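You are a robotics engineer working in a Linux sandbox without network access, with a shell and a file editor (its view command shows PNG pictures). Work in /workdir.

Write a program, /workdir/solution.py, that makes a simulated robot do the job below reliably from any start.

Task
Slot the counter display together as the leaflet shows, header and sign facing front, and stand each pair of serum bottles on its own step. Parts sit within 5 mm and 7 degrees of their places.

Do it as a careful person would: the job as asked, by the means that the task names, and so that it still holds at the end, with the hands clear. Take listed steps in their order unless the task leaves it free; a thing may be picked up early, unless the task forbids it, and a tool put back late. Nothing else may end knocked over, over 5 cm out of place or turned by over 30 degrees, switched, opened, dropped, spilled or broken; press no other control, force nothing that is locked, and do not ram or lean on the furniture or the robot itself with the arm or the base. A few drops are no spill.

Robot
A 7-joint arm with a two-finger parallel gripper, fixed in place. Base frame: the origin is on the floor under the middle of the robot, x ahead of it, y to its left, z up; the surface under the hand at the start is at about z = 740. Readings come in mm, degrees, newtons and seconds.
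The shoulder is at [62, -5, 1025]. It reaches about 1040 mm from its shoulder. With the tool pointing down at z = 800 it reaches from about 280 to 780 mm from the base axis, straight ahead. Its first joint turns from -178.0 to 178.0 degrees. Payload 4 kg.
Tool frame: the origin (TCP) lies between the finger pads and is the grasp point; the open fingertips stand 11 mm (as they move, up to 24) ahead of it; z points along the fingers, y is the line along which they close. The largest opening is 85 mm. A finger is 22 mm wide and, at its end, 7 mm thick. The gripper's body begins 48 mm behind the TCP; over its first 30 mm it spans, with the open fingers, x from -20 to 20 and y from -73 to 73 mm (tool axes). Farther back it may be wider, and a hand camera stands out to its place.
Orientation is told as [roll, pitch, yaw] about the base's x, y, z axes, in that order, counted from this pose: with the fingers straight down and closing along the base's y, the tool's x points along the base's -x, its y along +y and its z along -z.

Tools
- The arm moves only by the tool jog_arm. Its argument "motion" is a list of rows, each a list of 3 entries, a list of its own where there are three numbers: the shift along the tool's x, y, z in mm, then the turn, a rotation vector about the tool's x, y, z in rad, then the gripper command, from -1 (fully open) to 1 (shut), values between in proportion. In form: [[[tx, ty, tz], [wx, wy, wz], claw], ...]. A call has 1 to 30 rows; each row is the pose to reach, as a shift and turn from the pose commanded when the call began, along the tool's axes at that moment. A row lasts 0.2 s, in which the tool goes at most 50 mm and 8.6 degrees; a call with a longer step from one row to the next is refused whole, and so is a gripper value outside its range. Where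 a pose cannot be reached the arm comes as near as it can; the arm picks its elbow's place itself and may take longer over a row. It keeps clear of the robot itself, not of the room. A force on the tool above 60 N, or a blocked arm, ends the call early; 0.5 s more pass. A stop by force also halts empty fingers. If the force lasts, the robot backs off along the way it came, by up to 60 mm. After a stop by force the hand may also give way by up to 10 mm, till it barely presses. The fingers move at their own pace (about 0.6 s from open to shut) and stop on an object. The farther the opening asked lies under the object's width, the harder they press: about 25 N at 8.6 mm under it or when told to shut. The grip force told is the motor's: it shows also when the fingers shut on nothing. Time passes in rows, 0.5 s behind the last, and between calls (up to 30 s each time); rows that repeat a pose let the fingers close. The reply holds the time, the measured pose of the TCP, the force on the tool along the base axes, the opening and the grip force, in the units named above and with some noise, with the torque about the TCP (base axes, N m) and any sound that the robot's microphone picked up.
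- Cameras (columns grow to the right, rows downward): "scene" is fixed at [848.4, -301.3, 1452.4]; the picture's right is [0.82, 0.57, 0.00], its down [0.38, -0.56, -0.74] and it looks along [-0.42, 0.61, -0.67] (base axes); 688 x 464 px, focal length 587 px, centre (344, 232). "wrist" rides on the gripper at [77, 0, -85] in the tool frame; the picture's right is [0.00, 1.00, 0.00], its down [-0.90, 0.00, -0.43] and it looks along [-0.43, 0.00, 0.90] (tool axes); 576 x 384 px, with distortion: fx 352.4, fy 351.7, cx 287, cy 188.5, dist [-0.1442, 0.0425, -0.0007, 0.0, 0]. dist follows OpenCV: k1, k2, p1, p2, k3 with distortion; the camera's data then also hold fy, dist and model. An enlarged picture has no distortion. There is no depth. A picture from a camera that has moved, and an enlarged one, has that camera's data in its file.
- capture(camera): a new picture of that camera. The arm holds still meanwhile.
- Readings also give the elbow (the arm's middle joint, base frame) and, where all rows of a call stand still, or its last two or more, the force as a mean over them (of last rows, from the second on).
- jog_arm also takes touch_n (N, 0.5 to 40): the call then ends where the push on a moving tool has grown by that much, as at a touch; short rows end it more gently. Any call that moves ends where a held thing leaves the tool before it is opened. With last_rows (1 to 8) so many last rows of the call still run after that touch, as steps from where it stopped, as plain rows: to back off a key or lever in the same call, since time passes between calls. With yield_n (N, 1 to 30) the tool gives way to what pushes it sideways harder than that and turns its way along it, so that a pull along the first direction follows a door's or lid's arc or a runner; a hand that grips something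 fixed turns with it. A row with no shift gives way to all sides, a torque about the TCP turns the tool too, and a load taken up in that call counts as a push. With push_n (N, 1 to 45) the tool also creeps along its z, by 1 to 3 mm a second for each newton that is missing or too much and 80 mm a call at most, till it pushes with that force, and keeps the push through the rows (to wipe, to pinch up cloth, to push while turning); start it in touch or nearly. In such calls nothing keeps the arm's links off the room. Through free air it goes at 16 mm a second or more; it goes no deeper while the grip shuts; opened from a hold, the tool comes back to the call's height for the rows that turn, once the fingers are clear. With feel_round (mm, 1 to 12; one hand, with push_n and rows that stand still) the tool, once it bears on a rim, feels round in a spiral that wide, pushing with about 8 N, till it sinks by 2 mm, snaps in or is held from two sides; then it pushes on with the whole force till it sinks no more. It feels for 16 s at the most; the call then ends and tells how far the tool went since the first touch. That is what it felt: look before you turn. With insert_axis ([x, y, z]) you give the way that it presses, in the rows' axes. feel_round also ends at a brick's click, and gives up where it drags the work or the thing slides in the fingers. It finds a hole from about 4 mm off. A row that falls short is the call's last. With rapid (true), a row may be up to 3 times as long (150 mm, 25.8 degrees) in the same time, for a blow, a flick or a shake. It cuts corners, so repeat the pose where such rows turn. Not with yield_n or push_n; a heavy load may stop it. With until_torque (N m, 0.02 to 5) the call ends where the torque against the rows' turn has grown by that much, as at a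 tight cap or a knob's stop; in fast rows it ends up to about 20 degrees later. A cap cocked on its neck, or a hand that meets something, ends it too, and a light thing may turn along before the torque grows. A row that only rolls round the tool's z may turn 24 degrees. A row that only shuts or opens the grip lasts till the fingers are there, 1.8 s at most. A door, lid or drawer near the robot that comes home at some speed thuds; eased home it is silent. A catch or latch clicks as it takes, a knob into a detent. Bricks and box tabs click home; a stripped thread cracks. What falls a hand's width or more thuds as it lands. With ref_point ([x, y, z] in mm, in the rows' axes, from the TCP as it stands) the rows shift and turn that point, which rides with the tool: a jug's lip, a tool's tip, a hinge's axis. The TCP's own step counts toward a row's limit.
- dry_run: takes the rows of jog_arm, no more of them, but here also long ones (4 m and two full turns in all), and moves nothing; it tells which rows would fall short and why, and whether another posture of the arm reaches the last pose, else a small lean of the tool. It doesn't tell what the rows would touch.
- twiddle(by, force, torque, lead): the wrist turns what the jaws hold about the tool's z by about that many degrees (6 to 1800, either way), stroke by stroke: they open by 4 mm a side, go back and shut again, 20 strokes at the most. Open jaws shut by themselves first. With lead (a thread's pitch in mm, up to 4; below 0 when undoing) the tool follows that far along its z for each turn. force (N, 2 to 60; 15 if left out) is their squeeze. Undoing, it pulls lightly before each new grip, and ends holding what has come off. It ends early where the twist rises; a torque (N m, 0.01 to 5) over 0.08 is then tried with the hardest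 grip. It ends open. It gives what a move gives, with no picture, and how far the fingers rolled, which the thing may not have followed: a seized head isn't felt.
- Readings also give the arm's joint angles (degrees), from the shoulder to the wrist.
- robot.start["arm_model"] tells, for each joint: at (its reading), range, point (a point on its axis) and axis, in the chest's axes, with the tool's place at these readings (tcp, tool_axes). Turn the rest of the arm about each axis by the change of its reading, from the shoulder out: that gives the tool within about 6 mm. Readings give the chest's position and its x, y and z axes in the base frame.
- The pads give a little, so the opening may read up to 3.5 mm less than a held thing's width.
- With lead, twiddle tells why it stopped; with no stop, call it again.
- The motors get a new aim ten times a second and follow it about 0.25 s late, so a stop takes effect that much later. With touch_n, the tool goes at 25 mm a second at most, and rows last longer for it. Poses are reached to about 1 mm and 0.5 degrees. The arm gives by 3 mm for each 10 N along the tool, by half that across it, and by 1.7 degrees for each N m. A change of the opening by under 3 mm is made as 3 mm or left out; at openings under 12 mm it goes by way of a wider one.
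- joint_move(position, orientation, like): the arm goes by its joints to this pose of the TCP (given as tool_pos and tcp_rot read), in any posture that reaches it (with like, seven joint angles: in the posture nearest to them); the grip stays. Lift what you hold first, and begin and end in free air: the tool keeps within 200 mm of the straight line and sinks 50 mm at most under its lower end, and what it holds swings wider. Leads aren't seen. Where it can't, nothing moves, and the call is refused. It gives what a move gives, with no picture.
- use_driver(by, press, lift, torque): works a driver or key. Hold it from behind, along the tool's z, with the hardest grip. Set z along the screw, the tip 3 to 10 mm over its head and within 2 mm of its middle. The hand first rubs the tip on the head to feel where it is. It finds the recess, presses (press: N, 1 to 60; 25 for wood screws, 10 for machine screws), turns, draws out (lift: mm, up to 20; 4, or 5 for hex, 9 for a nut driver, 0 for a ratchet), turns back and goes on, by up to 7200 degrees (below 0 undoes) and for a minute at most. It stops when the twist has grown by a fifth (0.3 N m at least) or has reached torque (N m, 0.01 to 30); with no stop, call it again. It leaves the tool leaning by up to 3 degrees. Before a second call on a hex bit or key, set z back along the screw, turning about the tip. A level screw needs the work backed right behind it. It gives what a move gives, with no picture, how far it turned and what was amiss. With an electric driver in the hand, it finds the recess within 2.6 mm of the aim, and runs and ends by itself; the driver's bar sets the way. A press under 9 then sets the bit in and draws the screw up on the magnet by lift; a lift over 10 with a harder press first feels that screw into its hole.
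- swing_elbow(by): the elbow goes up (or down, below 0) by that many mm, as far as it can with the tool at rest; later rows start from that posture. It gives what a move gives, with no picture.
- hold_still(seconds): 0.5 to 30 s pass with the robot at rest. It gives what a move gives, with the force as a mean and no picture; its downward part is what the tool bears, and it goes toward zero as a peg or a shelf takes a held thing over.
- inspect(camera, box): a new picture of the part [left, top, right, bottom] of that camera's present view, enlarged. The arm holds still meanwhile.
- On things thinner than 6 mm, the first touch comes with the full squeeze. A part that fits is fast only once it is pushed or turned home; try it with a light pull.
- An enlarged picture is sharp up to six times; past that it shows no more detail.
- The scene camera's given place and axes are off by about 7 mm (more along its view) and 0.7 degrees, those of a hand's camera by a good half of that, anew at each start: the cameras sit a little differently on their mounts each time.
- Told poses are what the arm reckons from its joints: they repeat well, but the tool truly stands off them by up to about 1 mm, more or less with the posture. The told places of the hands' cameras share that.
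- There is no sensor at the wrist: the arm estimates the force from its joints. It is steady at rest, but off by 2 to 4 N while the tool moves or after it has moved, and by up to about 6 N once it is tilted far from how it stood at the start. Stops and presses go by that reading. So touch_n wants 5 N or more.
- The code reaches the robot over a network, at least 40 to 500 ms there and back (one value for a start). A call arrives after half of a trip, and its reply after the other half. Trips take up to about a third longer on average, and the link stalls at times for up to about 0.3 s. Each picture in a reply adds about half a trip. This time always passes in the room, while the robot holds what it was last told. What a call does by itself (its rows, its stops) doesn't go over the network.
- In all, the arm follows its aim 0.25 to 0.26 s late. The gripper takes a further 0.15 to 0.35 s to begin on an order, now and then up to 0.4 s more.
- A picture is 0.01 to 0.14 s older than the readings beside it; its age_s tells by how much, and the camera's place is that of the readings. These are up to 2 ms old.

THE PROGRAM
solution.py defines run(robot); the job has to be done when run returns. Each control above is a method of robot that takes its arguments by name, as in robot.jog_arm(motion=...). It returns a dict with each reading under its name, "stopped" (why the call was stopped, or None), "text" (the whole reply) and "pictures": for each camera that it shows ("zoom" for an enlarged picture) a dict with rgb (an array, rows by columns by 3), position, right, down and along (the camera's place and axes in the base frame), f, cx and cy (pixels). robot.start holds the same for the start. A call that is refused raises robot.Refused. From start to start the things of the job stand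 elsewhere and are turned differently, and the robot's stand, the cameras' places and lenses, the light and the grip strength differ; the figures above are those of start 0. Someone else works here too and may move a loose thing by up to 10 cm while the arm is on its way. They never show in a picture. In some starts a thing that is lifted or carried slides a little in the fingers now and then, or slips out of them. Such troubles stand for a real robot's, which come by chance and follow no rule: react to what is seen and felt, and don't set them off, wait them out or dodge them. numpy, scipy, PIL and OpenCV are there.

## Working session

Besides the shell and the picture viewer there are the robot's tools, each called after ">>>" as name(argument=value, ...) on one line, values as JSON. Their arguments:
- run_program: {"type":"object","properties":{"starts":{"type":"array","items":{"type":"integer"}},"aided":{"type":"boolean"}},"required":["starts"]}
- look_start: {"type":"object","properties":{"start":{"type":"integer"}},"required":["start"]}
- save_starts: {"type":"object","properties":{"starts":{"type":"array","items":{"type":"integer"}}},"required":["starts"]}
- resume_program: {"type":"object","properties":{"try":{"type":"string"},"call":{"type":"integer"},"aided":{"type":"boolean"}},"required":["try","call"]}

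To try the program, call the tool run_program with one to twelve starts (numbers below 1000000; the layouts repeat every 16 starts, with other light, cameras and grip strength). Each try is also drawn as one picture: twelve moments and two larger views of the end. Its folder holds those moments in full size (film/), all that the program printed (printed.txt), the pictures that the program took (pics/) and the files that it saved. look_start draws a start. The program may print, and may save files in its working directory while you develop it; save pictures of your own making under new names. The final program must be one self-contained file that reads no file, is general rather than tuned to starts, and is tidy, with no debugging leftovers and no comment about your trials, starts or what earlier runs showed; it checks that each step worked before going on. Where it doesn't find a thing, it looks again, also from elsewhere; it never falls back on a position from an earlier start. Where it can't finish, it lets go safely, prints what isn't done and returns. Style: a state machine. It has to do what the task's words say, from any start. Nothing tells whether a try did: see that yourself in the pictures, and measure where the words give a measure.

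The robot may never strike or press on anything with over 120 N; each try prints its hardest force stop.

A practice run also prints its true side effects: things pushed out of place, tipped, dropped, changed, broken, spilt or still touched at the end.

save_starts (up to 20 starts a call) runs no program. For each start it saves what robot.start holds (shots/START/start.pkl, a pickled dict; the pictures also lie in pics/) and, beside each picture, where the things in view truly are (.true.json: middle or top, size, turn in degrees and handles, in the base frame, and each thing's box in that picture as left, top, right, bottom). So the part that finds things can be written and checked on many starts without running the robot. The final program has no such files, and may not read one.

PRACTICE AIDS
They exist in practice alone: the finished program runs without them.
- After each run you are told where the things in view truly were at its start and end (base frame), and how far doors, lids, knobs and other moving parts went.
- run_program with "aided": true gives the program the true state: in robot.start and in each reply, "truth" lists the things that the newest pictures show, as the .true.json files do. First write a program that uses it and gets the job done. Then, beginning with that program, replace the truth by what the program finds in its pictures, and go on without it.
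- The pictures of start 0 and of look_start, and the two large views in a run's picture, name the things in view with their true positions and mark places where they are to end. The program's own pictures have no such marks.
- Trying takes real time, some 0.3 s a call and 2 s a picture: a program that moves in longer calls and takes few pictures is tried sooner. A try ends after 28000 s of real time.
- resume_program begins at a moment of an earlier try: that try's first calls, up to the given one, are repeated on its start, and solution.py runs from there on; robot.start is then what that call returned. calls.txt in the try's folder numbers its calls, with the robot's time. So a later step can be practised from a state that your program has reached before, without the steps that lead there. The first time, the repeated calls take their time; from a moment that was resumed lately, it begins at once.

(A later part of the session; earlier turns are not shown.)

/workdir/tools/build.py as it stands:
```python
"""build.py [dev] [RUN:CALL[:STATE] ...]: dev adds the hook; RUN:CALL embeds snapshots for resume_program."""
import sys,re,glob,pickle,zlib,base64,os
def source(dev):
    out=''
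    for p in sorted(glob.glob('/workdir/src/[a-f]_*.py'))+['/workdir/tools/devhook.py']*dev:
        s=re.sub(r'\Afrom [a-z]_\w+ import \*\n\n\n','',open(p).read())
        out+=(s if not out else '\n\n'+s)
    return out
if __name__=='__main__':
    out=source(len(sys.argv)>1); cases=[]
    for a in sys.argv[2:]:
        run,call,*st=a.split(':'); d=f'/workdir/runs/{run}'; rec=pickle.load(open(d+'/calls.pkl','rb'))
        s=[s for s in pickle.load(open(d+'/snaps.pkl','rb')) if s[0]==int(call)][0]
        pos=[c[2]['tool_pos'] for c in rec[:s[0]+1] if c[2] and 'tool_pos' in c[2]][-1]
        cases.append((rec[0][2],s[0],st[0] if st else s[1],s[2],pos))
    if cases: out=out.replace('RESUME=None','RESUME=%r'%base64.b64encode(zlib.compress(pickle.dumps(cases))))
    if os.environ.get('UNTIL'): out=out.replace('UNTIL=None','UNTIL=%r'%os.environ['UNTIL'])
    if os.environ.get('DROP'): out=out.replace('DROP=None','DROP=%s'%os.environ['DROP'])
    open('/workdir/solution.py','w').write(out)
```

```bash
cd /workdir; PYTHONPATH=tools:$PYTHONPATH python tools/lg.py 056 0 | cut -c1-140; for d in runs/056_*; do echo ${d#runs/056_} $(grep -c "choose>approach" $d/log.txt) $(grep "DROP" $d/log.txt | cut -c8- | sed 's/share.*//'); done
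```

```text
== 056_start908 layout 12 700s The display stands complete.
   END worst mm bottle 3.0, deg side 0
== 056_start909 layout 13 1195s Stopped: too many looks for a way to take the sign
Not done: sign
   END worst mm sign 274.4, deg sign 100
== 056_start910 layout 14 1240s The display stands complete.
   END worst mm bottle 2.7, deg step 1
== 056_start911 layout 15 791s The display stands complete.
   END worst mm sign 1.9, deg side 0
== 056_start912 layout 0 808s The display stands complete.
   END worst mm bottle 3.4, deg side 0
== 056_start913 layout 1 771s Stopped: too many looks for a way to take the right yellow bottle
Not done: right yellow bottle, left pink bottle, right pink bottle, sign
   END worst mm sign 316.0, deg side 0
== 056_start914 layout 2 1102s Stopped: too many looks for a way to take the right pink bottle
Not done: right pink bottle, sign
   END worst mm sign 316.0, deg side 0
== 056_start915 layout 3 644s The display stands complete.
   END worst mm bottle 2.2, deg side 0
== 056_start916 layout 4 950s The display stands complete.
   END worst mm bottle 2.4, deg sign 1
== 056_start917 layout 5 520s The display stands complete.
   END worst mm bottle 1.7, deg side 0
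== 056_start918 layout 6 346s Stopped: too many looks for a way to take the header
Not done: header, left purple bottle, right purple bottle, left yellow bottle, right yellow bottle, left pink bottle, right pink bottle, sig
   END worst mm header 316.6, deg header 95
== 056_start919 layout 7 600s The display stands complete.
   END worst mm bottle 1.5, deg side 0
start908 16 left side right purple bottle sign
start909 18 front step sign
start910 20 left yellow bottle sign
start911 16 top step left pink bottle sign
start912 17 header sign
start913 14 header right purple bottle right yellow bottle
start914 21 front step middle step top step right purple bottle left yellow bottle right pink bottle
start915 14
start916 21 right purple bottle sign
start917 13
start918 6 header
start919 14 left yellow bottle sign
```

```bash
cd /workdir && python tools/build.py && wc -l solution.py && diff <(cat solution.py) tools/final_055.py.txt && echo same; grep -n "DROP\|truth\|open(\|pickle\|debug\|TODO" solution.py | head; awk 'length>120' solution.py | wc -l; python -m pyflakes solution.py 2>&1 | head; cat tools/endcheck.py
```

```text
2317 solution.py
same
0
python3.13: No module named pyflakes
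"""endcheck.py < lines 'start: side side step b b step b b step b b header sign plinth', each x,y,z[,yaw]"""
import sys,numpy as np
K='side side step bottle bottle step bottle bottle step bottle bottle header sign'.split()
W=[('side',x,9.3,69) for x in(70,-70)]+[('step',0,-52.3+53*k,46+30*k) for k in range(3)]+[('header',0,88.5,151),('sign',0,-97.7,20)]+[('bottle',x,-52.3+53*k,89+30*k) for k in range(3) for x in(32,-32)]
for l in sys.stdin:
    if ':' not in l: continue
    n,r=l.split(':'); T=[np.array((list(map(float,w.split(',')))+[-45])[:4]) for w in r.split()]; pl=T.pop(); assert len(T)==13
    a=np.radians(pl[3]); R=np.array([[np.cos(a),np.sin(a),0],[-np.sin(a),np.cos(a),0],[0,0,1]]); E=[]
    for nm,*p in W:
        e,t=min(((np.linalg.norm(R@(t[:3]-pl[:3])-p),t) for k,t in zip(K,T) if k==nm),key=lambda c:c[0])
        y=0 if nm=='bottle' else abs((t[3]-pl[3]+180)%360-180); E.append((nm,e,min(y,180-y) if nm=='step' else y))
    pairs=T[3][2]==T[4][2] and T[6][2]==T[7][2] and T[9][2]==T[10][2]
    print(n,'worst %s %.1f mm, %.0f deg'%(*max(E,key=lambda e:e[1])[:2],max(e[2] for e in E)),'pairs together' if pairs else 'PAIRS SPLIT')
```

```bash
cd /workdir && sed -n 1,420p solution.py
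```

```text
"""Slots a card counter display together and stands six serum bottles on its steps.

Every part is found by fitting its model to the camera pictures. A state machine
takes the parts in the leaflet's order: find, pick, carry, insert, check.
Lengths are in mm, angles in degrees, poses are 4 x 4 matrices in the base frame.
"""
from collections import Counter
from copy import copy
from dataclasses import dataclass, replace
from enum import Enum, auto
from functools import cached_property, lru_cache
from itertools import product

import cv2
import numpy as np
from scipy.ndimage import gaussian_filter
from scipy.spatial import KDTree
from scipy.spatial.transform import Rotation

# ------------------------------------------------------------------ poses

X, Y, Z = np.eye(3)
inv = np.linalg.inv
norm = np.linalg.norm


def unit(v):
    return v / np.maximum(norm(v, axis=-1, keepdims=True), 1e-9)


def shift(*p):
    T = np.eye(4)
    T[:3, 3] = np.ravel(p)
    return T


def turn(axis, degrees=1.0):
    T = np.eye(4)
    T[:3, :3] = Rotation.from_rotvec(np.asarray(axis, float) * degrees, degrees=True).as_matrix()
    return T


def place(T):
    return T[:3, 3]


def rotvec(T):
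    return Rotation.from_matrix(T[:3, :3]).as_rotvec(degrees=True)


def apply(T, points):
    return np.asarray(points, float) @ T[:3, :3].T + T[:3, 3]


def turned_about(point, axis, degrees=1.0):
    return shift(point) @ turn(axis, degrees) @ shift(-np.asarray(point))


def twist(x):
    """The pose that shifts by x[:3] and turns by the rotation vector x[3:]."""
    return shift(x[:3]) @ turn(x[3:])


def offset(A, B):
    """The shift and turn that lead from pose A to pose B, along A's axes."""
    D = inv(A) @ B
    return np.r_[place(D), rotvec(D)]


def between(A, B, share):
    return A @ twist(offset(A, B) * share)


def heading(v):
    return np.degrees(np.arctan2(v[1], v[0]))


def levelled(T, height):
    """A pose set level at a height, with the heading of its x kept."""
    return shift(*place(T)[:2], height) @ turn(Z, heading(T[:3, 0]))


def angle(a, b):
    return np.degrees(np.arccos(np.clip(unit(a) @ unit(b), -1, 1)))


# ------------------------------------------------------------------ solids

class Solids:
    """A set of boxes, some with rounded upright edges, for sight lines and clearances."""

    def __init__(self, poses=(), halves=(), radii=()):
        self.poses = np.reshape(poses, (-1, 4, 4)).astype(float)
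        self.halves = np.reshape(halves, (-1, 3)).astype(float)
        self.radii = np.ravel(radii).astype(float)

    @staticmethod
    def box(xs, ys, zs, radius=0.0):
        ends = np.array([xs, ys, zs], float)
        return Solids(shift(ends.mean(1)), np.ptp(ends, axis=1) / 2, radius)

    @staticmethod
    def join(sets):
        sets = [Solids(), *sets]
        return Solids(np.concatenate([s.poses for s in sets]),
                      np.concatenate([s.halves for s in sets]),
                      np.concatenate([s.radii for s in sets]))

    def at(self, T):
        return Solids(T @ self.poses, self.halves, self.radii)

    def local(self, points):
        return (points[None] - self.poses[:, None, :3, 3]) @ self.poses[:, :3, :3]

    def only(self, keep):
        return Solids(self.poses[keep], self.halves[keep], self.radii[keep])

    def near(self, centre, radius):
        return self.only(self.distances(np.array([centre]))[:, 0] < radius)

    def distances(self, points):
        """Signed distance of each point (columns) from each solid (rows)."""
        q = np.abs(self.local(points)) - self.halves[:, None]
        radii = self.radii[:, None]
        across = q[..., :2] + radii[..., None]
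        across = norm(np.maximum(across, 0), axis=-1) + np.minimum(across.max(-1), 0) - radii
        up = q[..., 2]
        outside = np.hypot(np.maximum(across, 0), np.maximum(up, 0))
        return outside + np.minimum(np.maximum(across, up), 0)

    def clearance(self, points):
        """The least distance of the points from the solids, up to 50."""
        groups = np.resize(points, (len(points) // 20 + 1, 20, 3))
        rough = self.distances(groups[:, 10])
        close = rough - norm(groups - groups[:, 10:11], axis=-1).max(1) <= rough.min(initial=50.0)
        return self.only(close.any(1)).distances(groups[close.any(0)].reshape(-1, 3)).min(initial=50.0)

    def hide(self, eye, points, grow=0.0):
        """Which of the points lie behind a solid, seen from the eye."""
        halves = (self.halves + grow - 0.3 * self.radii[:, None] * [1, 1, 0])[:, None]
        start = self.local(np.array([eye]))
        ray = self.local(points) - start
        ray[np.abs(ray) < 1e-9] = 1e-9
        a, b = (-halves - start) / ray, (halves - start) / ray
        enter, leave = np.minimum(a, b).max(-1), np.maximum(a, b).min(-1)
        return ((enter < leave) & (enter > 0) & (enter < 1)).any(0)

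    def surface(self, spacing):
        """Points spread over the faces of the solids, with neighbours following each other."""
        points = []
        for T, half, radius in zip(self.poses, self.halves, self.radii):
            axes = [np.linspace(-h, h, int(np.ceil(2 * h / spacing)) + 1) for h in half]
            grid = np.stack(np.meshgrid(*axes), -1).reshape(-1, 3)
            grid = grid[(np.abs(grid) > half - 1e-6).any(1)]
            if radius:
                grid[:, :2] *= radius / np.maximum(norm(grid[:, :2], axis=1, keepdims=True), radius)
            points.append(apply(T, grid))
        points = np.concatenate(points)
        return points[KDTree(points).indices]


# ------------------------------------------------------------------ shapes of the parts

KRAFT, CUT, TEAL, WHITE, RED, PINK, PURPLE, YELLOW = range(8)


class Shape:
    """A part's model: points along its edges, each with the face that it bounds, and solids."""

    def __init__(self, name, colour, solids, rests, twins=(np.eye(4),)):
        self.name, self.colour, self.back = name, colour, colour
        self.solids = Solids.join(solids)
        self.points = self.solids.surface(10)
        self.rests = rests                  # the turns in which it can lie on a level top
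        self.twins = twins                  # the turns that leave it looking the same
        self.round = False
        self.lookalikes = []                # changes of pose that leave it looking nearly the same
        self.proof = 0.5                    # the share of its outline that has to show
        self.band = 5.0                     # how far inside its outline its colours are looked for
        self.normal = self.thickness = None     # of a plate
        self.rows = []

    def edge(self, a, b, left, right, both=True, spacing=4.0):
        """An edge from a to b between two faces, each given as (normal, colour)."""
        a, b = np.asarray(a, float), np.asarray(b, float)
        length = norm(b - a)
        count = max(1, round(length / spacing))
        along = (b - a) / length
        faces = [(left, right, along), (right, left, -along)]
        for (normal, colour), (other, other_colour), way in faces[:1 + both]:
            for share in (np.arange(count) + 0.5) / count:
                self.rows.append([*(a + (b - a) * share), *way, *normal, *other,
                                  colour, other_colour, length / count])

    def plate(self, outline, u, v, half, front, back, rim):
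        """An outline (anticlockwise in u, v) drawn out to both sides of its plane."""
        n = np.cross(u, v)
        corners = np.array(outline, float) @ np.array([u, v])
        self.normal, self.thickness = n, 2 * half
        ends = np.roll(corners, -1, 0)
        normals = np.cross(unit(ends - corners), n)
        rims = np.broadcast_to(rim, len(corners))
        for i, (a, b) in enumerate(zip(corners, ends)):
            facet = (normals[i], rims[i])
            self.edge(a + n * half, b + n * half, (n, front), facet)
            self.edge(b - n * half, a - n * half, (-n, back), facet)
            self.edge(a + n * half, a - n * half, facet, (normals[i - 1], rims[i - 1]))

    def lathe(self, profile, colours, sectors=24):
        """A body turned about z from a profile of (radius, z), bottom to top."""
        profile = np.array(profile, float)
        steps = unit(np.diff(profile, axis=0))

        def ray(k):
            return turn(Z, 360 * k / sectors)[:3, 0]

        def point(i, k):
            return ray(k) * profile[i, 0] + Z * profile[i, 1]

        def face(i, k):
            return ray(k + 0.5) * steps[i, 1] - Z * steps[i, 0], colours[i]

        for k in range(sectors):
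            for i in range(1, len(steps)):
                self.edge(point(i, k), point(i, k + 1), face(i, k), face(i - 1, k))
                if i < len(steps) - 1:
                    self.edge(point(i + 1, k), point(i, k), face(i, k), face(i, k - 1))

    def headings(self, rest):
        """The range of yaws over which the part looks different when it rests in this way."""
        return 360 // len(self.twins) if abs(rest[2, 2]) > 0.9 else 360

    @cached_property
    def edges(self):
        return Edges(np.array(self.rows))

    @cached_property
    def sparse_edges(self):
        """An even sample of the edges of the printed and painted faces."""
        table = self.edges.table[self.edges.colour != CUT]
        count = min(len(table), 400 if self.round else 120)
        share = table[:, 14].sum() / count
        table = table[np.searchsorted(np.cumsum(table[:, 14]), (np.arange(count) + 0.5) * share)]
        table[:, 14] = share
        return Edges(table)


class Edges:
    """Columns of a shape's table of edge points."""

    def __init__(self, table):
        self.table = table
        self.point, self.along = table[:, 0:3], table[:, 3:6]
        self.normal, self.other = table[:, 6:9], table[:, 9:12]
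        self.colour, self.other_colour = table[:, 12].astype(int), table[:, 13].astype(int)
        self.length = table[:, 14]
        self.flat = (self.normal * self.other).sum(1) < 0.9

    def showing(self, eyes):
        """Which points show as an outline or a change of colour; eyes are in the part's frame."""
        grazing = 0.1 * norm(eyes, axis=-1, keepdims=True)

        def facing(normal):
            return eyes @ normal.T > (normal * self.point).sum(1) + grazing * self.flat
        return facing(self.normal) & (~facing(self.other) | (self.colour != self.other_colour))


UPRIGHT = np.eye(4)
HALF_TURN = turn(Z, 180)
SIDE_X, SIDE_Y, SIDE_SLOT_FLOOR = 70.0, 9.3, -7.0       # in the plinth's frame
SIGN_Y, SIGN_SLOT_FLOOR = -97.8, -1.0
TREADS = [(-61.7, -21.0), (-8.7, 9.0), (44.3, 39.0)]    # y and z in a side's frame
FORK_Y, FORK_FLOOR, FORK_TOP = 79.0, 49.0, 76.0
RECESS_X, RECESS_FLOOR = 32.0, 9.0                      # in a step's frame


def notches(bottom, depth):
    """The lower outline of a part that straddles both sides, from left to right."""
    notch = [(-6.7, 0), (-3.7, 4.5), (-3.7, depth), (3.7, depth), (3.7, 4.5), (6.7, 0)]
    return [(x + dx, bottom + dz) for x in (-SIDE_X, SIDE_X) for dx, dz in notch]


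def make_plinth():
    shape = Shape("plinth", KRAFT, [Solids.box((-100, 100), (-111, 111), (-13, 13))], [UPRIGHT])
    shape.plate([(-100, -111), (100, -111), (100, 111), (-100, 111)], X, Y, 13,
                KRAFT, KRAFT, [TEAL, KRAFT, KRAFT, KRAFT])
    slots = [((x, SIDE_Y, 13), Y, 93, 6.7, 3.7, 4.0) for x in (-SIDE_X, SIDE_X)]
    for middle, axis, reach, mouth, throat, depth in slots + [((0, SIGN_Y, 13), X, 41, 4.6, 2.6, 3.0)]:
        for along in (axis, -axis):
            out = np.cross(Z, along)
            bevel = (unit(Z * (mouth - throat) - out * depth), KRAFT)
            rim, lip = middle + out * mouth, middle + out * throat - Z * depth
            end = middle + along * reach
            shape.edge(rim - along * reach, rim + along * reach, (Z, KRAFT), bevel, False)
            shape.edge(lip - along * reach, lip + along * reach, bevel, (-out, CUT), False)
            shape.edge(end + out * throat, end - out * throat, (Z, KRAFT), (-along, CUT), False, 2)
    return shape


def make_side():
    outline = [(-92, -76), (92, -76), (92, 72), (89, 76), (86, 76), (83, 72), (83, FORK_FLOOR),
               (75, FORK_FLOOR), (75, 72), (72.3, 76), (69.5, 76), (67, 72)]
    solids = [Solids.box((-3, 3), (67, 92), (-76, FORK_FLOOR)),
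              Solids.box((-3, 3), (67, 75), (FORK_FLOOR, FORK_TOP)),
              Solids.box((-3, 3), (83, 92), (FORK_FLOOR, FORK_TOP))]
    for y, z in reversed(TREADS):
        lip = y - 30.3
        outline += [(lip + 53, z), (lip + 7.5, z), (lip + 7.5, z + 6), (lip + 4.8, z + 10),
                    (lip + 2.6, z + 10), (lip, z + 6)]
        solids += [Solids.box((-3, 3), (lip, lip + 53), (-76, z)),
                   Solids.box((-3, 3), (lip + 0.7, lip + 6.8), (z, z + 9))]
    shape = Shape("side", TEAL, solids, [UPRIGHT, turn(Y, 90), turn(Y, -90)])
    shape.plate(outline, Y, Z, 3, TEAL, TEAL, CUT)
    return shape


def make_step():
    solids = [Solids.box((-92, 92), (-22, 22), (3, 15))]
    solids += [Solids.box(xs, ys, (-15, 3)) for xs in ((-92, -74), (-66, 66), (74, 92))
               for ys in ((-22, -17), (17, 22))]
    shape = Shape("step", WHITE, solids, [UPRIGHT, turn(X, 90), turn(X, 180), turn(Y, 90)], (UPRIGHT, HALF_TURN))
    shape.proof = 0.7
    shape.lookalikes = [shift(way * 2 * RECESS_X, 0, 0) for way in (1, -1)]
    wall = [(-92, -15), *notches(-15, 18), (92, -15)]
    for T in shape.twins:
        x, y = T[:3, 0], T[:3, 1]
        foot = apply(T, [(u, -22, v) for u, v in wall])
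        for a, b in zip(foot, foot[1:]):
            cut = np.cross(unit(b - a), -y), CUT
            shape.edge(a, b, (-y, WHITE), cut, False)
            shape.edge(b + y * 5, a + y * 5, (y, WHITE), cut, False)
        shape.edge(*apply(T, [(-92, -22, 15), (92, -22, 15)]), (Z, WHITE), (-y, WHITE))
        for half, top, order in ((22, 15, 1), (17, 3, -1)):
            end = apply(T, [(92, -half, -15), (92, -half, top), (92, half, top), (92, half, -15)])[::order]
            for a, b in zip(end, end[1:]):
                shape.edge(a, b, (np.cross(x, unit(b - a)), WHITE), (x, CUT), False)
        rays = [turn(Z, -a)[:3, 0] for a in np.linspace(0, 360, 33)]
        for a, b in zip(rays, rays[1:]):
            middle = x * RECESS_X + Z * 15
            shape.edge(middle + a * 14, middle + b * 14, (Z, WHITE), (-unit(a + b), CUT), False)
    return shape


def header_top(x):
    return 23.5 + 29 * np.sqrt(1 - (x / 98) ** 2)


def make_header():
    solids = [Solids.box((-x, x), (-3, 3), (low, header_top(x)))
              for x, low in ((98, -32.5), (88, 23), (66, 36), (35, 44))]
    solids += [Solids.box(xs, (-3, 3), (-52.5, -32.5)) for xs in ((-98, -74), (-66, 66), (74, 98))]
    shape = Shape("header", TEAL, solids, [UPRIGHT, turn(X, 90), turn(X, -90)])
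    shape.back = KRAFT
    arc = [(x, header_top(x)) for x in 98 * np.cos(np.linspace(0, np.pi, 25))]
    shape.plate([(-98, -52.5), *notches(-52.5, 20), (98, -52.5), *arc], X, Z, 3, KRAFT, KRAFT, CUT)
    label = np.array([(-92, -3, -26.5), (92, -3, -26.5), (92, -3, 25.5), (-92, -3, 25.5)])
    for a, b in zip(label, np.roll(label, -1, 0)):
        shape.edge(a, b, (-Y, TEAL), (-Y, KRAFT))
    return shape


def make_sign():
    shape = Shape("sign", RED, [Solids.box((-40, 40), (-2, 2), (-21, 21))],
                  [UPRIGHT, turn(X, 90), turn(X, -90)])
    shape.back, shape.band, shape.proof = WHITE, 3.0, 0.42
    shape.plate([(-40, -21), (40, -21), (40, 21), (-40, 21)], X, Z, 2, RED, WHITE, WHITE)
    return shape


def make_rack(half, gap):
    """Two rails along x that hold a plate upright."""
    rails = [(gap / 2, gap / 2 + 7.7), (-gap / 2 - 7.7, -gap / 2)]
    shape = Shape("rack", KRAFT, [Solids.box((-half, half), ys, (-6, 6)) for ys in rails], [UPRIGHT])
    for near, far in rails:
        shape.plate([(-half, near), (half, near), (half, far), (-half, far)], X, Y, 6, KRAFT, KRAFT, KRAFT)
    return shape


def make_bottle(name, colour):
    solids = [Solids.box((-13, 13), (-13, 13), (-34, 14), 13),
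              Solids.box((-9, 9), (-9, 9), (14, 34), 9)]
    spins = [turn(Z, spin) for spin in range(0, 360, 15)]
    shape = Shape(name + " bottle", colour, solids, [UPRIGHT, turn(Y, 90)], spins)
    shape.round, shape.proof = True, 0.33
    profile = [(0, -34), (11, -34), (13, -31.5), (13, -21), (13, -5), (13, 11), (12, 14),
               (9.1, 16), (9.1, 33.3), (8.4, 34), (0, 34)]
    shape.lathe(profile, [colour] * 3 + [WHITE] + [colour] * 6)
    return shape


PLINTH, SIDE, STEP, HEADER, SIGN = make_plinth(), make_side(), make_step(), make_header(), make_sign()
BOTTLES = [make_bottle("pink", PINK), make_bottle("yellow", YELLOW), make_bottle("purple", PURPLE)]
RACKS = {SIDE: make_rack(60, 6.6), HEADER: make_rack(45, 6.6), SIGN: make_rack(25, 4.6)}


# ------------------------------------------------------------------ the hand

def tip_reach(opening):
    """How far the fingertips stand ahead of the TCP at an opening."""
    return np.sqrt(57.15 ** 2 - (opening / 2 - 4.9) ** 2) - 32.0


def hand_solids(opening):
    """Fingers, linkage, body, wrist and camera in the tool frame."""
    inner, tip = opening / 2, tip_reach(opening)
    elbow = np.array([0, 62, -66 - opening * 0.2])
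    knuckle = np.array([0, inner + 20, tip - 50])
    link = shift((elbow + knuckle) / 2) @ turn(X, heading((knuckle - elbow)[1:]) - 90)
    finger = Solids.join([
        Solids.box((-11, 11), (inner, inner + 7.5), (tip - 24, tip)),
        Solids.box((-11, 11), (inner, inner + 13), (tip - 40, tip - 24)),
        Solids.box((-14, 14), (inner + 2, inner + 25), (tip - 57, tip - 40)),
        Solids(link, (14, 7, norm(knuckle - elbow) / 2 + 5), 0)])
    return Solids.join([
        finger, finger.at(HALF_TURN),
        Solids.box((-20, 20), (-inner - 14, inner + 14), (-78, -48)),
        Solids.box((-20, 20), (-52, 52), (-110, -78)),
        Solids.box((-39, 39), (-39, 39), (-140, -78), 39),
        Solids.box((-46, 46), (-46, 46), (-310, -140), 46),
        Solids.box((38, 106), (-20, 20), (-125, -75)),
```

```bash
cd /workdir && sed -n 421,860p solution.py
```

```text
        Solids.box((40, 88), (-48, 48), (-190, -145))])


# ------------------------------------------------------------------ pictures

# Per colour: middle and spread of log(R/G) and of log(B/G), and the least log brightness.
PALETTE = np.array([(0.14, 0.08, -0.25, 0.10, 3.8),     # kraft
                    (0.11, 0.11, -0.15, 0.13, 3.3),     # cut edge
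                    (-0.62, 0.27, 0.01, 0.14, 3.0),     # teal
                    (0.00, 0.07, -0.01, 0.08, 4.1),     # white
                    (0.95, 0.35, -0.12, 0.30, 3.2),     # red
                    (0.40, 0.15, 0.11, 0.09, 3.5),      # pink
                    (0.21, 0.12, 0.44, 0.20, 3.3),      # purple
                    (0.16, 0.14, -0.88, 0.36, 3.3)],    # yellow
                   np.float32)


def tint(rgb):
    logs = np.log(rgb + np.float32(8))
    return logs[..., 0] - logs[..., 1], logs[..., 2] - logs[..., 1], logs.mean(-1)


def likeness(tints, colour):
    """How well pixels match a colour of the palette, from 0 to 1."""
    red, blue, light = tints
    red0, red_spread, blue0, blue_spread, darkest = np.moveaxis(PALETTE[colour], -1, 0)
    apart = ((red - red0) / red_spread) ** 2 + ((blue - blue0) / blue_spread) ** 2
    return np.clip((light - darkest) * 4 + 0.5, 0, 1) / (1 + (apart / 1.6) ** 3)


PLINTH_RGB, BRIGHTEST_RGB = (147, 127, 97), (165, 165, 160)


class Camera:
    """What has been learnt about one camera: the error of its mount and its colour cast."""

    def __init__(self, on_hand=False):
        self.on_hand = on_hand
        self.correction = np.eye(4)
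        self.gains = np.ones(3, np.float32)

    def balance(self, rgb, standard):
        """Sets the gains so that pixels like these come out in the standard colour."""
        self.gains = (np.array(standard) / np.maximum(np.median(rgb, axis=0), 1)).astype(np.float32)


class View:
    """One picture with its camera, and the hand as it stood when the picture was taken."""

    def __init__(self, picture, camera, hand):
        self.camera, self.hand = camera, hand
        self.told = shift(picture["position"])
        left, _, right = np.linalg.svd(np.array([picture[k] for k in ("right", "down", "along")]).T)
        self.told[:3, :3] = left @ right
        self.f, self.fy = picture["f"], picture.get("fy", picture["f"])
        self.cx, self.cy = picture["cx"] - 0.5, picture["cy"] - 0.5
        self.dist = [float(k) for k in picture.get("dist", ())]
        self.image = cv2.GaussianBlur(np.asarray(picture["rgb"], np.float32), (0, 0), 0.7)
        self.height, self.width = self.image.shape[:2]
        self.mapped = None, None

    @property
    def pose(self):
        return self.told @ self.camera.correction

    @property
    def eye(self):
        return place(self.pose)

    def pixels(self, ahead):
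        """Pixel places of points given in the camera's frame; far outside if not in view."""
        depth = np.maximum(ahead[..., 2], 1)
        x, y = ahead[..., 0] / depth, ahead[..., 1] / depth
        if self.dist:
            k1, k2, p1, p2, k3 = self.dist
            r2 = np.minimum(x * x + y * y, 2)
            scale = 1 + r2 * (k1 + r2 * (k2 + r2 * k3))
            x, y = (x * scale + 2 * p1 * x * y + p2 * (r2 + 2 * x * x),
                    y * scale + 2 * p2 * x * y + p1 * (r2 + 2 * y * y))
        u = np.where(ahead[..., 2] > 5, self.cx + self.f * x, -1e3)
        return np.clip(np.stack([u, self.cy + self.fy * y], -1), -1e4, 1e4)

    def project(self, points):
        return self.pixels(apply(inv(self.pose), points))

    def trace(self, ahead, along):
        """Pixel places of edge points, the way out of their faces, and pixels per mm."""
        at = self.pixels(ahead)
        way = unit(self.pixels(ahead + along * 0.5) - at)
        return at, np.stack([-way[..., 1], way[..., 0]], -1), self.f / np.maximum(ahead[..., 2], 5)

    def holds(self, at, margin=0):
        return ((at[..., 0] > margin) & (at[..., 0] < self.width - 1 - margin)
                & (at[..., 1] > margin) & (at[..., 1] < self.height - 1 - margin))

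    def rgb(self, at):
        grid = np.atleast_3d(at).astype(np.float32) if at.ndim == 3 else at[None].astype(np.float32)
        values = cv2.remap(self.image, grid, None, cv2.INTER_LINEAR, borderMode=cv2.BORDER_REPLICATE)
        return values.reshape(*at.shape[:-1], 3) * self.camera.gains

    def brightest(self):
        pixels = self.image[::4, ::4].reshape(-1, 3)
        return pixels[pixels.sum(1) >= np.percentile(pixels.sum(1), 75)]

    @property
    def maps(self):
        """Each colour's likeness over the picture."""
        if self.mapped[0] is not self.camera.gains:
            tints = tint(self.image * self.camera.gains)
            maps = [cv2.GaussianBlur(likeness(tints, c), (0, 0), 1.0) for c in range(len(PALETTE))]
            self.mapped = self.camera.gains, np.array(maps)
        return self.mapped[1]

    @cached_property
    def clear(self):
        """For each colour, where the picture tells of it: that is where the hand doesn't cover it."""
        return np.tile(self.beside(self.hand), (len(PALETTE), 1, 1))

    def without(self, bodies):
        """The same view, telling nothing of the colours of these bodies where it shows them."""
        view = copy(self)
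        view.clear = self.clear.copy()
        for body in bodies:
            view.clear[[body.shape.colour, body.shape.back]] &= self.beside(body.solids)
        return view

    def beside(self, solids):
        covered = np.zeros((self.height, self.width), np.uint8)
        for solid in zip(solids.poses, solids.halves, solids.radii):
            ahead = apply(inv(self.pose), Solids(*solid).surface(12))
            at = self.pixels(ahead[ahead[:, 2] > 25])
            if len(at) > 2:
                cv2.fillConvexPoly(covered, cv2.convexHull(at.astype(np.int32)), 1)
        return covered == 0

    def look_up(self, at, colour):
        """A colour's likeness at pixel places, and whether the picture tells of them."""
        u = np.clip(at[..., 0] + 0.5, 0, self.width - 1).astype(np.intp)
        v = np.clip(at[..., 1] + 0.5, 0, self.height - 1).astype(np.intp)
        return self.maps[colour, v, u], self.holds(at) & self.clear[colour, v, u]


# ------------------------------------------------------------------ fitting models to edges

RESTING = (20, 20, 0.5, 0.1, 0.1, 20)       # how far a pose may be off: shifts, then turns
ANY_POSE = (20, 20, 20, 20, 20, 20)
NEAR = (3, 2, 1.2, 1.2)                     # how far to look for edges, round by round
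FAR = (10, 7, 5, *NEAR)


@dataclass(eq=False)
class Body:
    shape: Shape
    pose: np.ndarray

    @property
    def solids(self):
        return self.shape.solids.at(self.pose)

    @property
    def points(self):
        return apply(self.pose, self.shape.points)


class Play:
    """How far some bodies may be off together, along and about the axes of a frame."""

    def __init__(self, bodies, freedom, frame=None, reach=np.inf):
        self.bodies, self.freedom, self.reach = bodies, freedom, reach
        self.frame = shift(place(bodies[0].pose)) if frame is None else frame


@dataclass
class Fit:
    pose: np.ndarray
    seen: float         # mm of outline that the pictures should show
    support: float      # the share of it that they do show
    least: float = 1.0  # that share among the edges of the direction that shows worst

    @property
    def merit(self):
        return self.seen * (self.support - 0.33)


def match_edges(shape, pose, view, others, reach):
    """Looks across the model's outline for the picture's edges.

    Returns the points, the change of their miss with their place, the miss in mm,
    its uncertainty, the quality of each match, the length that it stands for and its direction.
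    """
    edges = shape.edges
    edges = Edges(edges.table[edges.showing(apply(inv(pose), view.eye))])
    to_camera = inv(view.pose) @ pose
    ahead = apply(to_camera, edges.point)
    at, out, scale = view.trace(ahead, edges.along @ to_camera[:3, :3].T)
    points = apply(pose, edges.point)
    keep = view.holds(at, 5)
    if keep.any():
        sight = points[keep] + unit(view.eye - points[keep]) * 1.5
        keep[keep] = ~(view.hand.hide(view.eye, sight, 0.8) | others.hide(view.eye, sight, 0.3)
                       | shape.solids.at(pose).hide(view.eye, sight, -0.7))
    if not keep.any():
        return None
    edges = Edges(edges.table[keep])
    ahead, at, out, scale, points = ahead[keep], at[keep], out[keep], scale[keep], points[keep]

    spread = np.clip(reach * scale, 2.0, 50)
    steps = np.arange(-np.ceil(spread.max()) - 4, np.ceil(spread.max()) + 4.1, 0.5)
    line = at[:, None] + steps[:, None] * out[:, None]
    beside = np.stack([out[:, 1], -out[:, 0]], -1)[:, None]
    rgb = (view.rgb(line - beside) + view.rgb(line) + view.rgb(line + beside)) / 3
    change = norm(rgb[:, 8:-4] - rgb[:, 4:-8], axis=-1)
    light = (rgb[:, 8:-4] + rgb[:, 4:-8]).mean(-1) / 2
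    # A bottle in the hand is seen at such a slant that its gloss hides its colour.
    glossy = shape.round and view.camera.on_hand and norm(view.eye - place(pose)) < 160
    inside = 1.0 if glossy else likeness(tint(rgb[:, 1:-11]), edges.colour[:, None])
    quality = inside * np.tanh(change / (light + 25) * 4)
    quality[:, 1:-1] *= (change[:, 1:-1] >= change[:, :-2]) & (change[:, 1:-1] > change[:, 2:])
    steps = steps[6:-6]
    quality *= (np.abs(steps) <= spread[:, None]) & view.holds(line[:, 6:-6], 2)
    best = (quality * np.exp(-0.7 * (steps / spread[:, None]) ** 2))[:, 1:-1].argmax(1) + 1
    rows = np.arange(len(best))
    before, peak, after = (change[rows, best + k] for k in (-1, 0, 1))
    fine = np.clip(0.25 * (after - before) / np.maximum(2 * peak - before - after, 1e-3), -0.25, 0.25)
    miss = (steps[best] + fine) / scale

    slope = np.stack([((view.pixels(ahead + axis * 0.2) - at) * out).sum(1) for axis in np.eye(3)], 1)
    slope = slope / (0.2 * scale[:, None]) @ view.pose[:3, :3].T
    foreshortened = norm(np.cross(edges.along @ pose[:3, :3].T, unit(view.eye - points)), axis=1)
    error = np.hypot(0.2, 0.5 / scale)
    return points, slope, miss, error, quality[rows, best], edges.length * foreshortened, edges.along


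def refine(bodies, views, plays, reaches, others=Solids(), cameras=None):
    """Moves models onto the pictures' edges and returns one Fit for each body.

    reaches tells how far to look in each round. cameras maps each camera that is to be
    corrected along with the bodies to its freedom.
    """
    cameras = cameras or {}
    mounts = {camera: camera.correction for camera in cameras}
    block = {camera: len(plays) + k for k, camera in enumerate(cameras)}
    spread = np.concatenate([np.zeros(0), *(play.freedom for play in plays), *cameras.values()])
    prior = 1 / np.maximum(spread, 1e-3) ** 2
    x = np.zeros((len(spread) // 6, 6))

    def pose_of(body):
        pose = body.pose
        for play, change in zip(plays, x):
            if body in play.bodies:
                pose = play.frame @ twist(change) @ inv(play.frame) @ pose
        return pose

    def lever(frame, points, slope):
        return np.c_[slope @ frame[:3, :3], np.radians(np.cross(points - place(frame), slope)) @ frame[:3, :3]]

    for reach in reaches:
        poses = [pose_of(body) for body in bodies]
        solids = [body.shape.solids.at(pose) for body, pose in zip(bodies, poses)]
        rows, tally = [], np.zeros((len(bodies), 2, 3))
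        for k, (body, pose) in enumerate(zip(bodies, poses)):
            rest = Solids.join([others, *solids[:k], *solids[k + 1:]]).near(place(pose), 260)
            within = min([reach] + [play.reach for play in plays if body in play.bodies])
            for view in views:
                found = match_edges(body.shape, pose, view, rest, within)
                if found is None:
                    continue
                points, slope, miss, error, quality, length, along = found
                J = np.zeros((len(miss), *x.shape))
                for n, play in enumerate(plays):
                    if body in play.bodies:
                        J[:, n] = lever(play.frame, points, slope)
                if view.camera in cameras:
                    J[:, block[view.camera]] = -lever(view.pose, points, slope)
                rows.append(np.c_[J.reshape(len(miss), -1), miss, error, quality ** 2 * length / 8])
                shown = (quality > 0.25) & (np.abs(miss) < 0.5 + 2 * error)
                tally[k] += np.array([length, length * shown]) @ along ** 2
        if not rows:
            break
        rows = np.concatenate(rows)
        J, (miss, error, weight) = rows[:, :-3], rows[:, -3:].T
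        step = np.zeros(x.size)
        for width in (reach, reach / 2, reach / 3, reach / 4):
            w = weight / error ** 2 / (1 + ((miss - J @ step) / np.maximum(1.3 * error, width)) ** 2) ** 2
            step = np.linalg.solve(J.T @ (J * w[:, None]) + np.diag(prior), J.T @ (w * miss) - prior * x.ravel())
        x += step.reshape(x.shape)
        for camera, n in block.items():
            camera.correction = mounts[camera] @ twist(x[n])
    return [Fit(pose_of(body), seen.sum(), shown.sum() / max(seen.sum(), 1),
                (shown / np.maximum(seen, 1))[seen >= 0.15 * seen.sum()].min())
            for body, (seen, shown) in zip(bodies, tally)]


def fit_one(shape, pose, views, freedom, others=Solids(), reaches=NEAR, frame=None):
    body = Body(shape, pose)
    return refine([body], views, [Play([body], freedom, frame)], reaches, others)[0]


# ------------------------------------------------------------------ searching for parts

def colour_scores(shape, poses, views, depth, others=None, stride=1):
    """How well each pose puts the model's colours just inside its outline and not outside."""
    edges = Edges(shape.sparse_edges.table[::stride])
    total = np.zeros(len(poses))
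    for view in views:
        shown = np.ones(len(edges.point), bool)
        if others is not None:
            shown = ~others.hide(view.eye, apply(poses[0], edges.point), -1)
        within = np.flatnonzero(view.holds(view.project(poses[:, :3, 3]), -60))
        for batch in np.array_split(within, len(within) // 2000 + 1):
            T = (inv(view.pose) @ poses[batch]).astype(np.float32)
            R, origin = T[:, :3, :3], T[:, :3, 3]
            eyes = -np.einsum("nij,ni->nj", R, origin)
            n, k = np.nonzero(edges.showing(eyes) & shown)
            ahead = np.einsum("nij,nj->ni", R[n], edges.point[k].astype(np.float32)) + origin[n]
            along = np.einsum("nij,nj->ni", R[n], edges.along[k].astype(np.float32))
            at, out, scale = view.trace(ahead, along)
            across = out * np.maximum(scale * depth, 1.5)[:, None]
            inner, known = view.look_up(at - across, edges.colour[k])
            outer, _ = view.look_up(at + across, edges.colour[k])
            weight = known * edges.length[k]
            if not shape.round:
                weight = weight * np.clip(4 * (unit(eyes[n] - edges.point[k]) * edges.normal[k]).sum(1), 0, 1)
            total[batch] += np.bincount(n, (inner * (1.3 - outer) - 0.45) * weight, len(T))
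    return total


def climb(shape, pose, views, spread, others=None, rounds=6):
    """Improves a pose's colour score by trying ever smaller random changes."""
    random = np.random.default_rng(0)
    best = pose[None]
    for k in range(rounds):
        change = random.normal(size=(160, 6)) * spread * 0.68 ** k
        change[:len(best)] = 0
        poses = best[np.arange(len(change)) % len(best)]
        poses[:, :3, :3] = Rotation.from_rotvec(change[:, 3:], degrees=True).as_matrix() @ poses[:, :3, :3]
        poses[:, :3, 3] += change[:, :3]
        scores = colour_scores(shape, poses, views, max(shape.band * 0.8 ** k, 1.5), others)
        best = poses[np.argsort(-scores)[:6]]
    return best[0]


def colour_at(points, views, colour):
    """How plainly the pictures show a colour at each point."""
    shown, known = np.swapaxes([view.look_up(view.project(points), colour) for view in views], 0, 1)
    return (shown * known).sum(0) / (known.sum(0) + 0.5)


def spread_out(turns, middles):
    poses = np.tile(turns, (len(middles), 1, 1))
    poses[:, :3, 3] += np.repeat(middles, len(turns), 0)
    return poses


def resting_poses(shape, views, spots, rest=UPRIGHT):
    """Poses in one way of lying, at those spots of a top where the part's colour stands out."""
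    heights = apply(rest, shape.points)[:, 2]
    middles = spots - Z * heights.min()
    probes = middles + Z * (heights.max() if shape in (PLINTH, STEP) else 0)
    colour = shape.back if rest[2, 1] > 0.9 else shape.colour
    near = (X, -X, Y, -Y, Z, -Z) if shape in (SIGN, HEADER) else (np.zeros(3),)
    strength = np.max([colour_at(probes + step * 10, views, colour) for step in near], 0)
    if colour == WHITE:
        ring = [turn(Z, yaw)[:3, 0] * 30 for yaw in range(0, 360, 45)]
        strength -= np.min([colour_at(probes + step, views, colour) for step in ring], 0)
    order = np.argsort(-strength)[:2500 if colour == WHITE else 900]
    turns = np.array([turn(Z, yaw) @ rest for yaw in range(5, shape.headings(rest), 10)])
    return spread_out(turns, middles[order[strength[order] > 0.12]])


def loose_poses(shape, views, space, spacing, colour):
    """Poses in every attitude round the blobs of one of the part's colours in a grid of points."""
    size = np.ptp(shape.points, axis=0).max() / spacing
    points = space.reshape(-1, 3)
    strength = colour_at(points, views, colour).reshape(space.shape[:3]) ** 2
    blobs = gaussian_filter(strength, size / 10) - 0.8 * gaussian_filter(strength, (size / 3, size / 3, 0))
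    turns = np.tile(np.eye(4), (150 if shape.round else 700, 1, 1))
    turns[:, :3, :3] = Rotation.random(len(turns), 0).as_matrix()
    turns[:, :3, 3] = -turns[:, :3, :3] @ shape.points.mean(0)
    return spread_out(turns, points[np.argsort(-blobs.ravel())[:160]])


def search(shape, views, poses, others=Solids(), tilts=False, seeds=4, wanted=1):
    """Finds parts from rough poses; returns Fits, the likeliest first.

    It ends when the wanted number show plainly, or when that many seeds have been tried.
    """
    if len(others.poses) and len(poses):
        middles, index = np.unique(poses[:, :3, 3].round(), axis=0, return_inverse=True)
        free = np.concatenate([others.distances(some).min(0) > 0.5 for some in np.array_split(middles, 20)])
        poses = poses[free[index.ravel()]]
    if not len(poses):
        return []
    poses = poses[np.argsort(-colour_scores(shape, poses, views, shape.band, stride=5))[:5000]]
    scores = colour_scores(shape, poses, views, shape.band)
    fits = []
    while len(fits) < seeds and wanted and scores.max() > -np.inf:
        seed = poses[scores.argmax()]
        alike = np.einsum("nij,ij->n", poses[:, :3, :3], seed[:3, :3]) > 2.6
        scores[alike & (norm(poses[:, :3, 3] - place(seed), axis=1) < 25)] = -np.inf
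        pose = climb(shape, seed, views, (6, 6, 6, 7, 7, 7) if tilts else (5, 5, 0, 0, 0, 6), others)
        freedom = ANY_POSE if tilts else RESTING
        fit = fit_one(shape, pose, views, freedom, others, (4, *NEAR))
        rivals = [fit_one(shape, fit.pose @ change, views, freedom, others) for change in shape.lookalikes]
        fit = max([fit, *rivals], key=lambda fit: fit.support * (fit.seen > 50))
        solids = shape.solids.at(fit.pose)
        if fit.support > shape.proof + 0.2 and fit.least > shape.proof and others.clearance(solids.poses[:, :3, 3]) > 0:
            scores[solids.distances(poses[:, :3, 3]).min(0) < 10] = -np.inf
            others, wanted = Solids.join([others, solids]), wanted - 1
        fits.append(fit)
    return sorted(fits, key=lambda fit: -fit.merit)


# ------------------------------------------------------------------ the arm

DOWN = np.diag([-1.0, 1.0, -1.0, 1.0])      # the tool's axes at a reading of [0, 0, 0]
ROW_SHIFT, ROW_TURN = 40.0, 7.5             # the longest rows in free air


class Arm:
    """Moves the tool through poses and keeps the latest readings."""

    def __init__(self, robot):
        self.robot, self.reading = robot, robot.start
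        self.claw = -1.0
        self.model = model = robot.start["arm_model"]
        self.chest = shift(robot.start["chest position"])
        joints = np.array(model["point"], float)
        self.shoulder = np.r_[joints[0, :2], joints[1, 2]] + place(self.chest)
        self.upper, self.fore = norm(joints[3] - joints[1]), norm(joints[5] - joints[3])
        self.hand_length = norm(model["tcp"] - joints[5])
        self.span = self.upper + self.fore - 7
        self.ranges = np.array(model["range"], float)

    @property
    def pose(self):
        T = shift(self.reading["tool_pos"])
        T[:3, :3] = Rotation.from_euler("xyz", self.reading["tcp_rot"], degrees=True).as_matrix()
        return T @ DOWN
```

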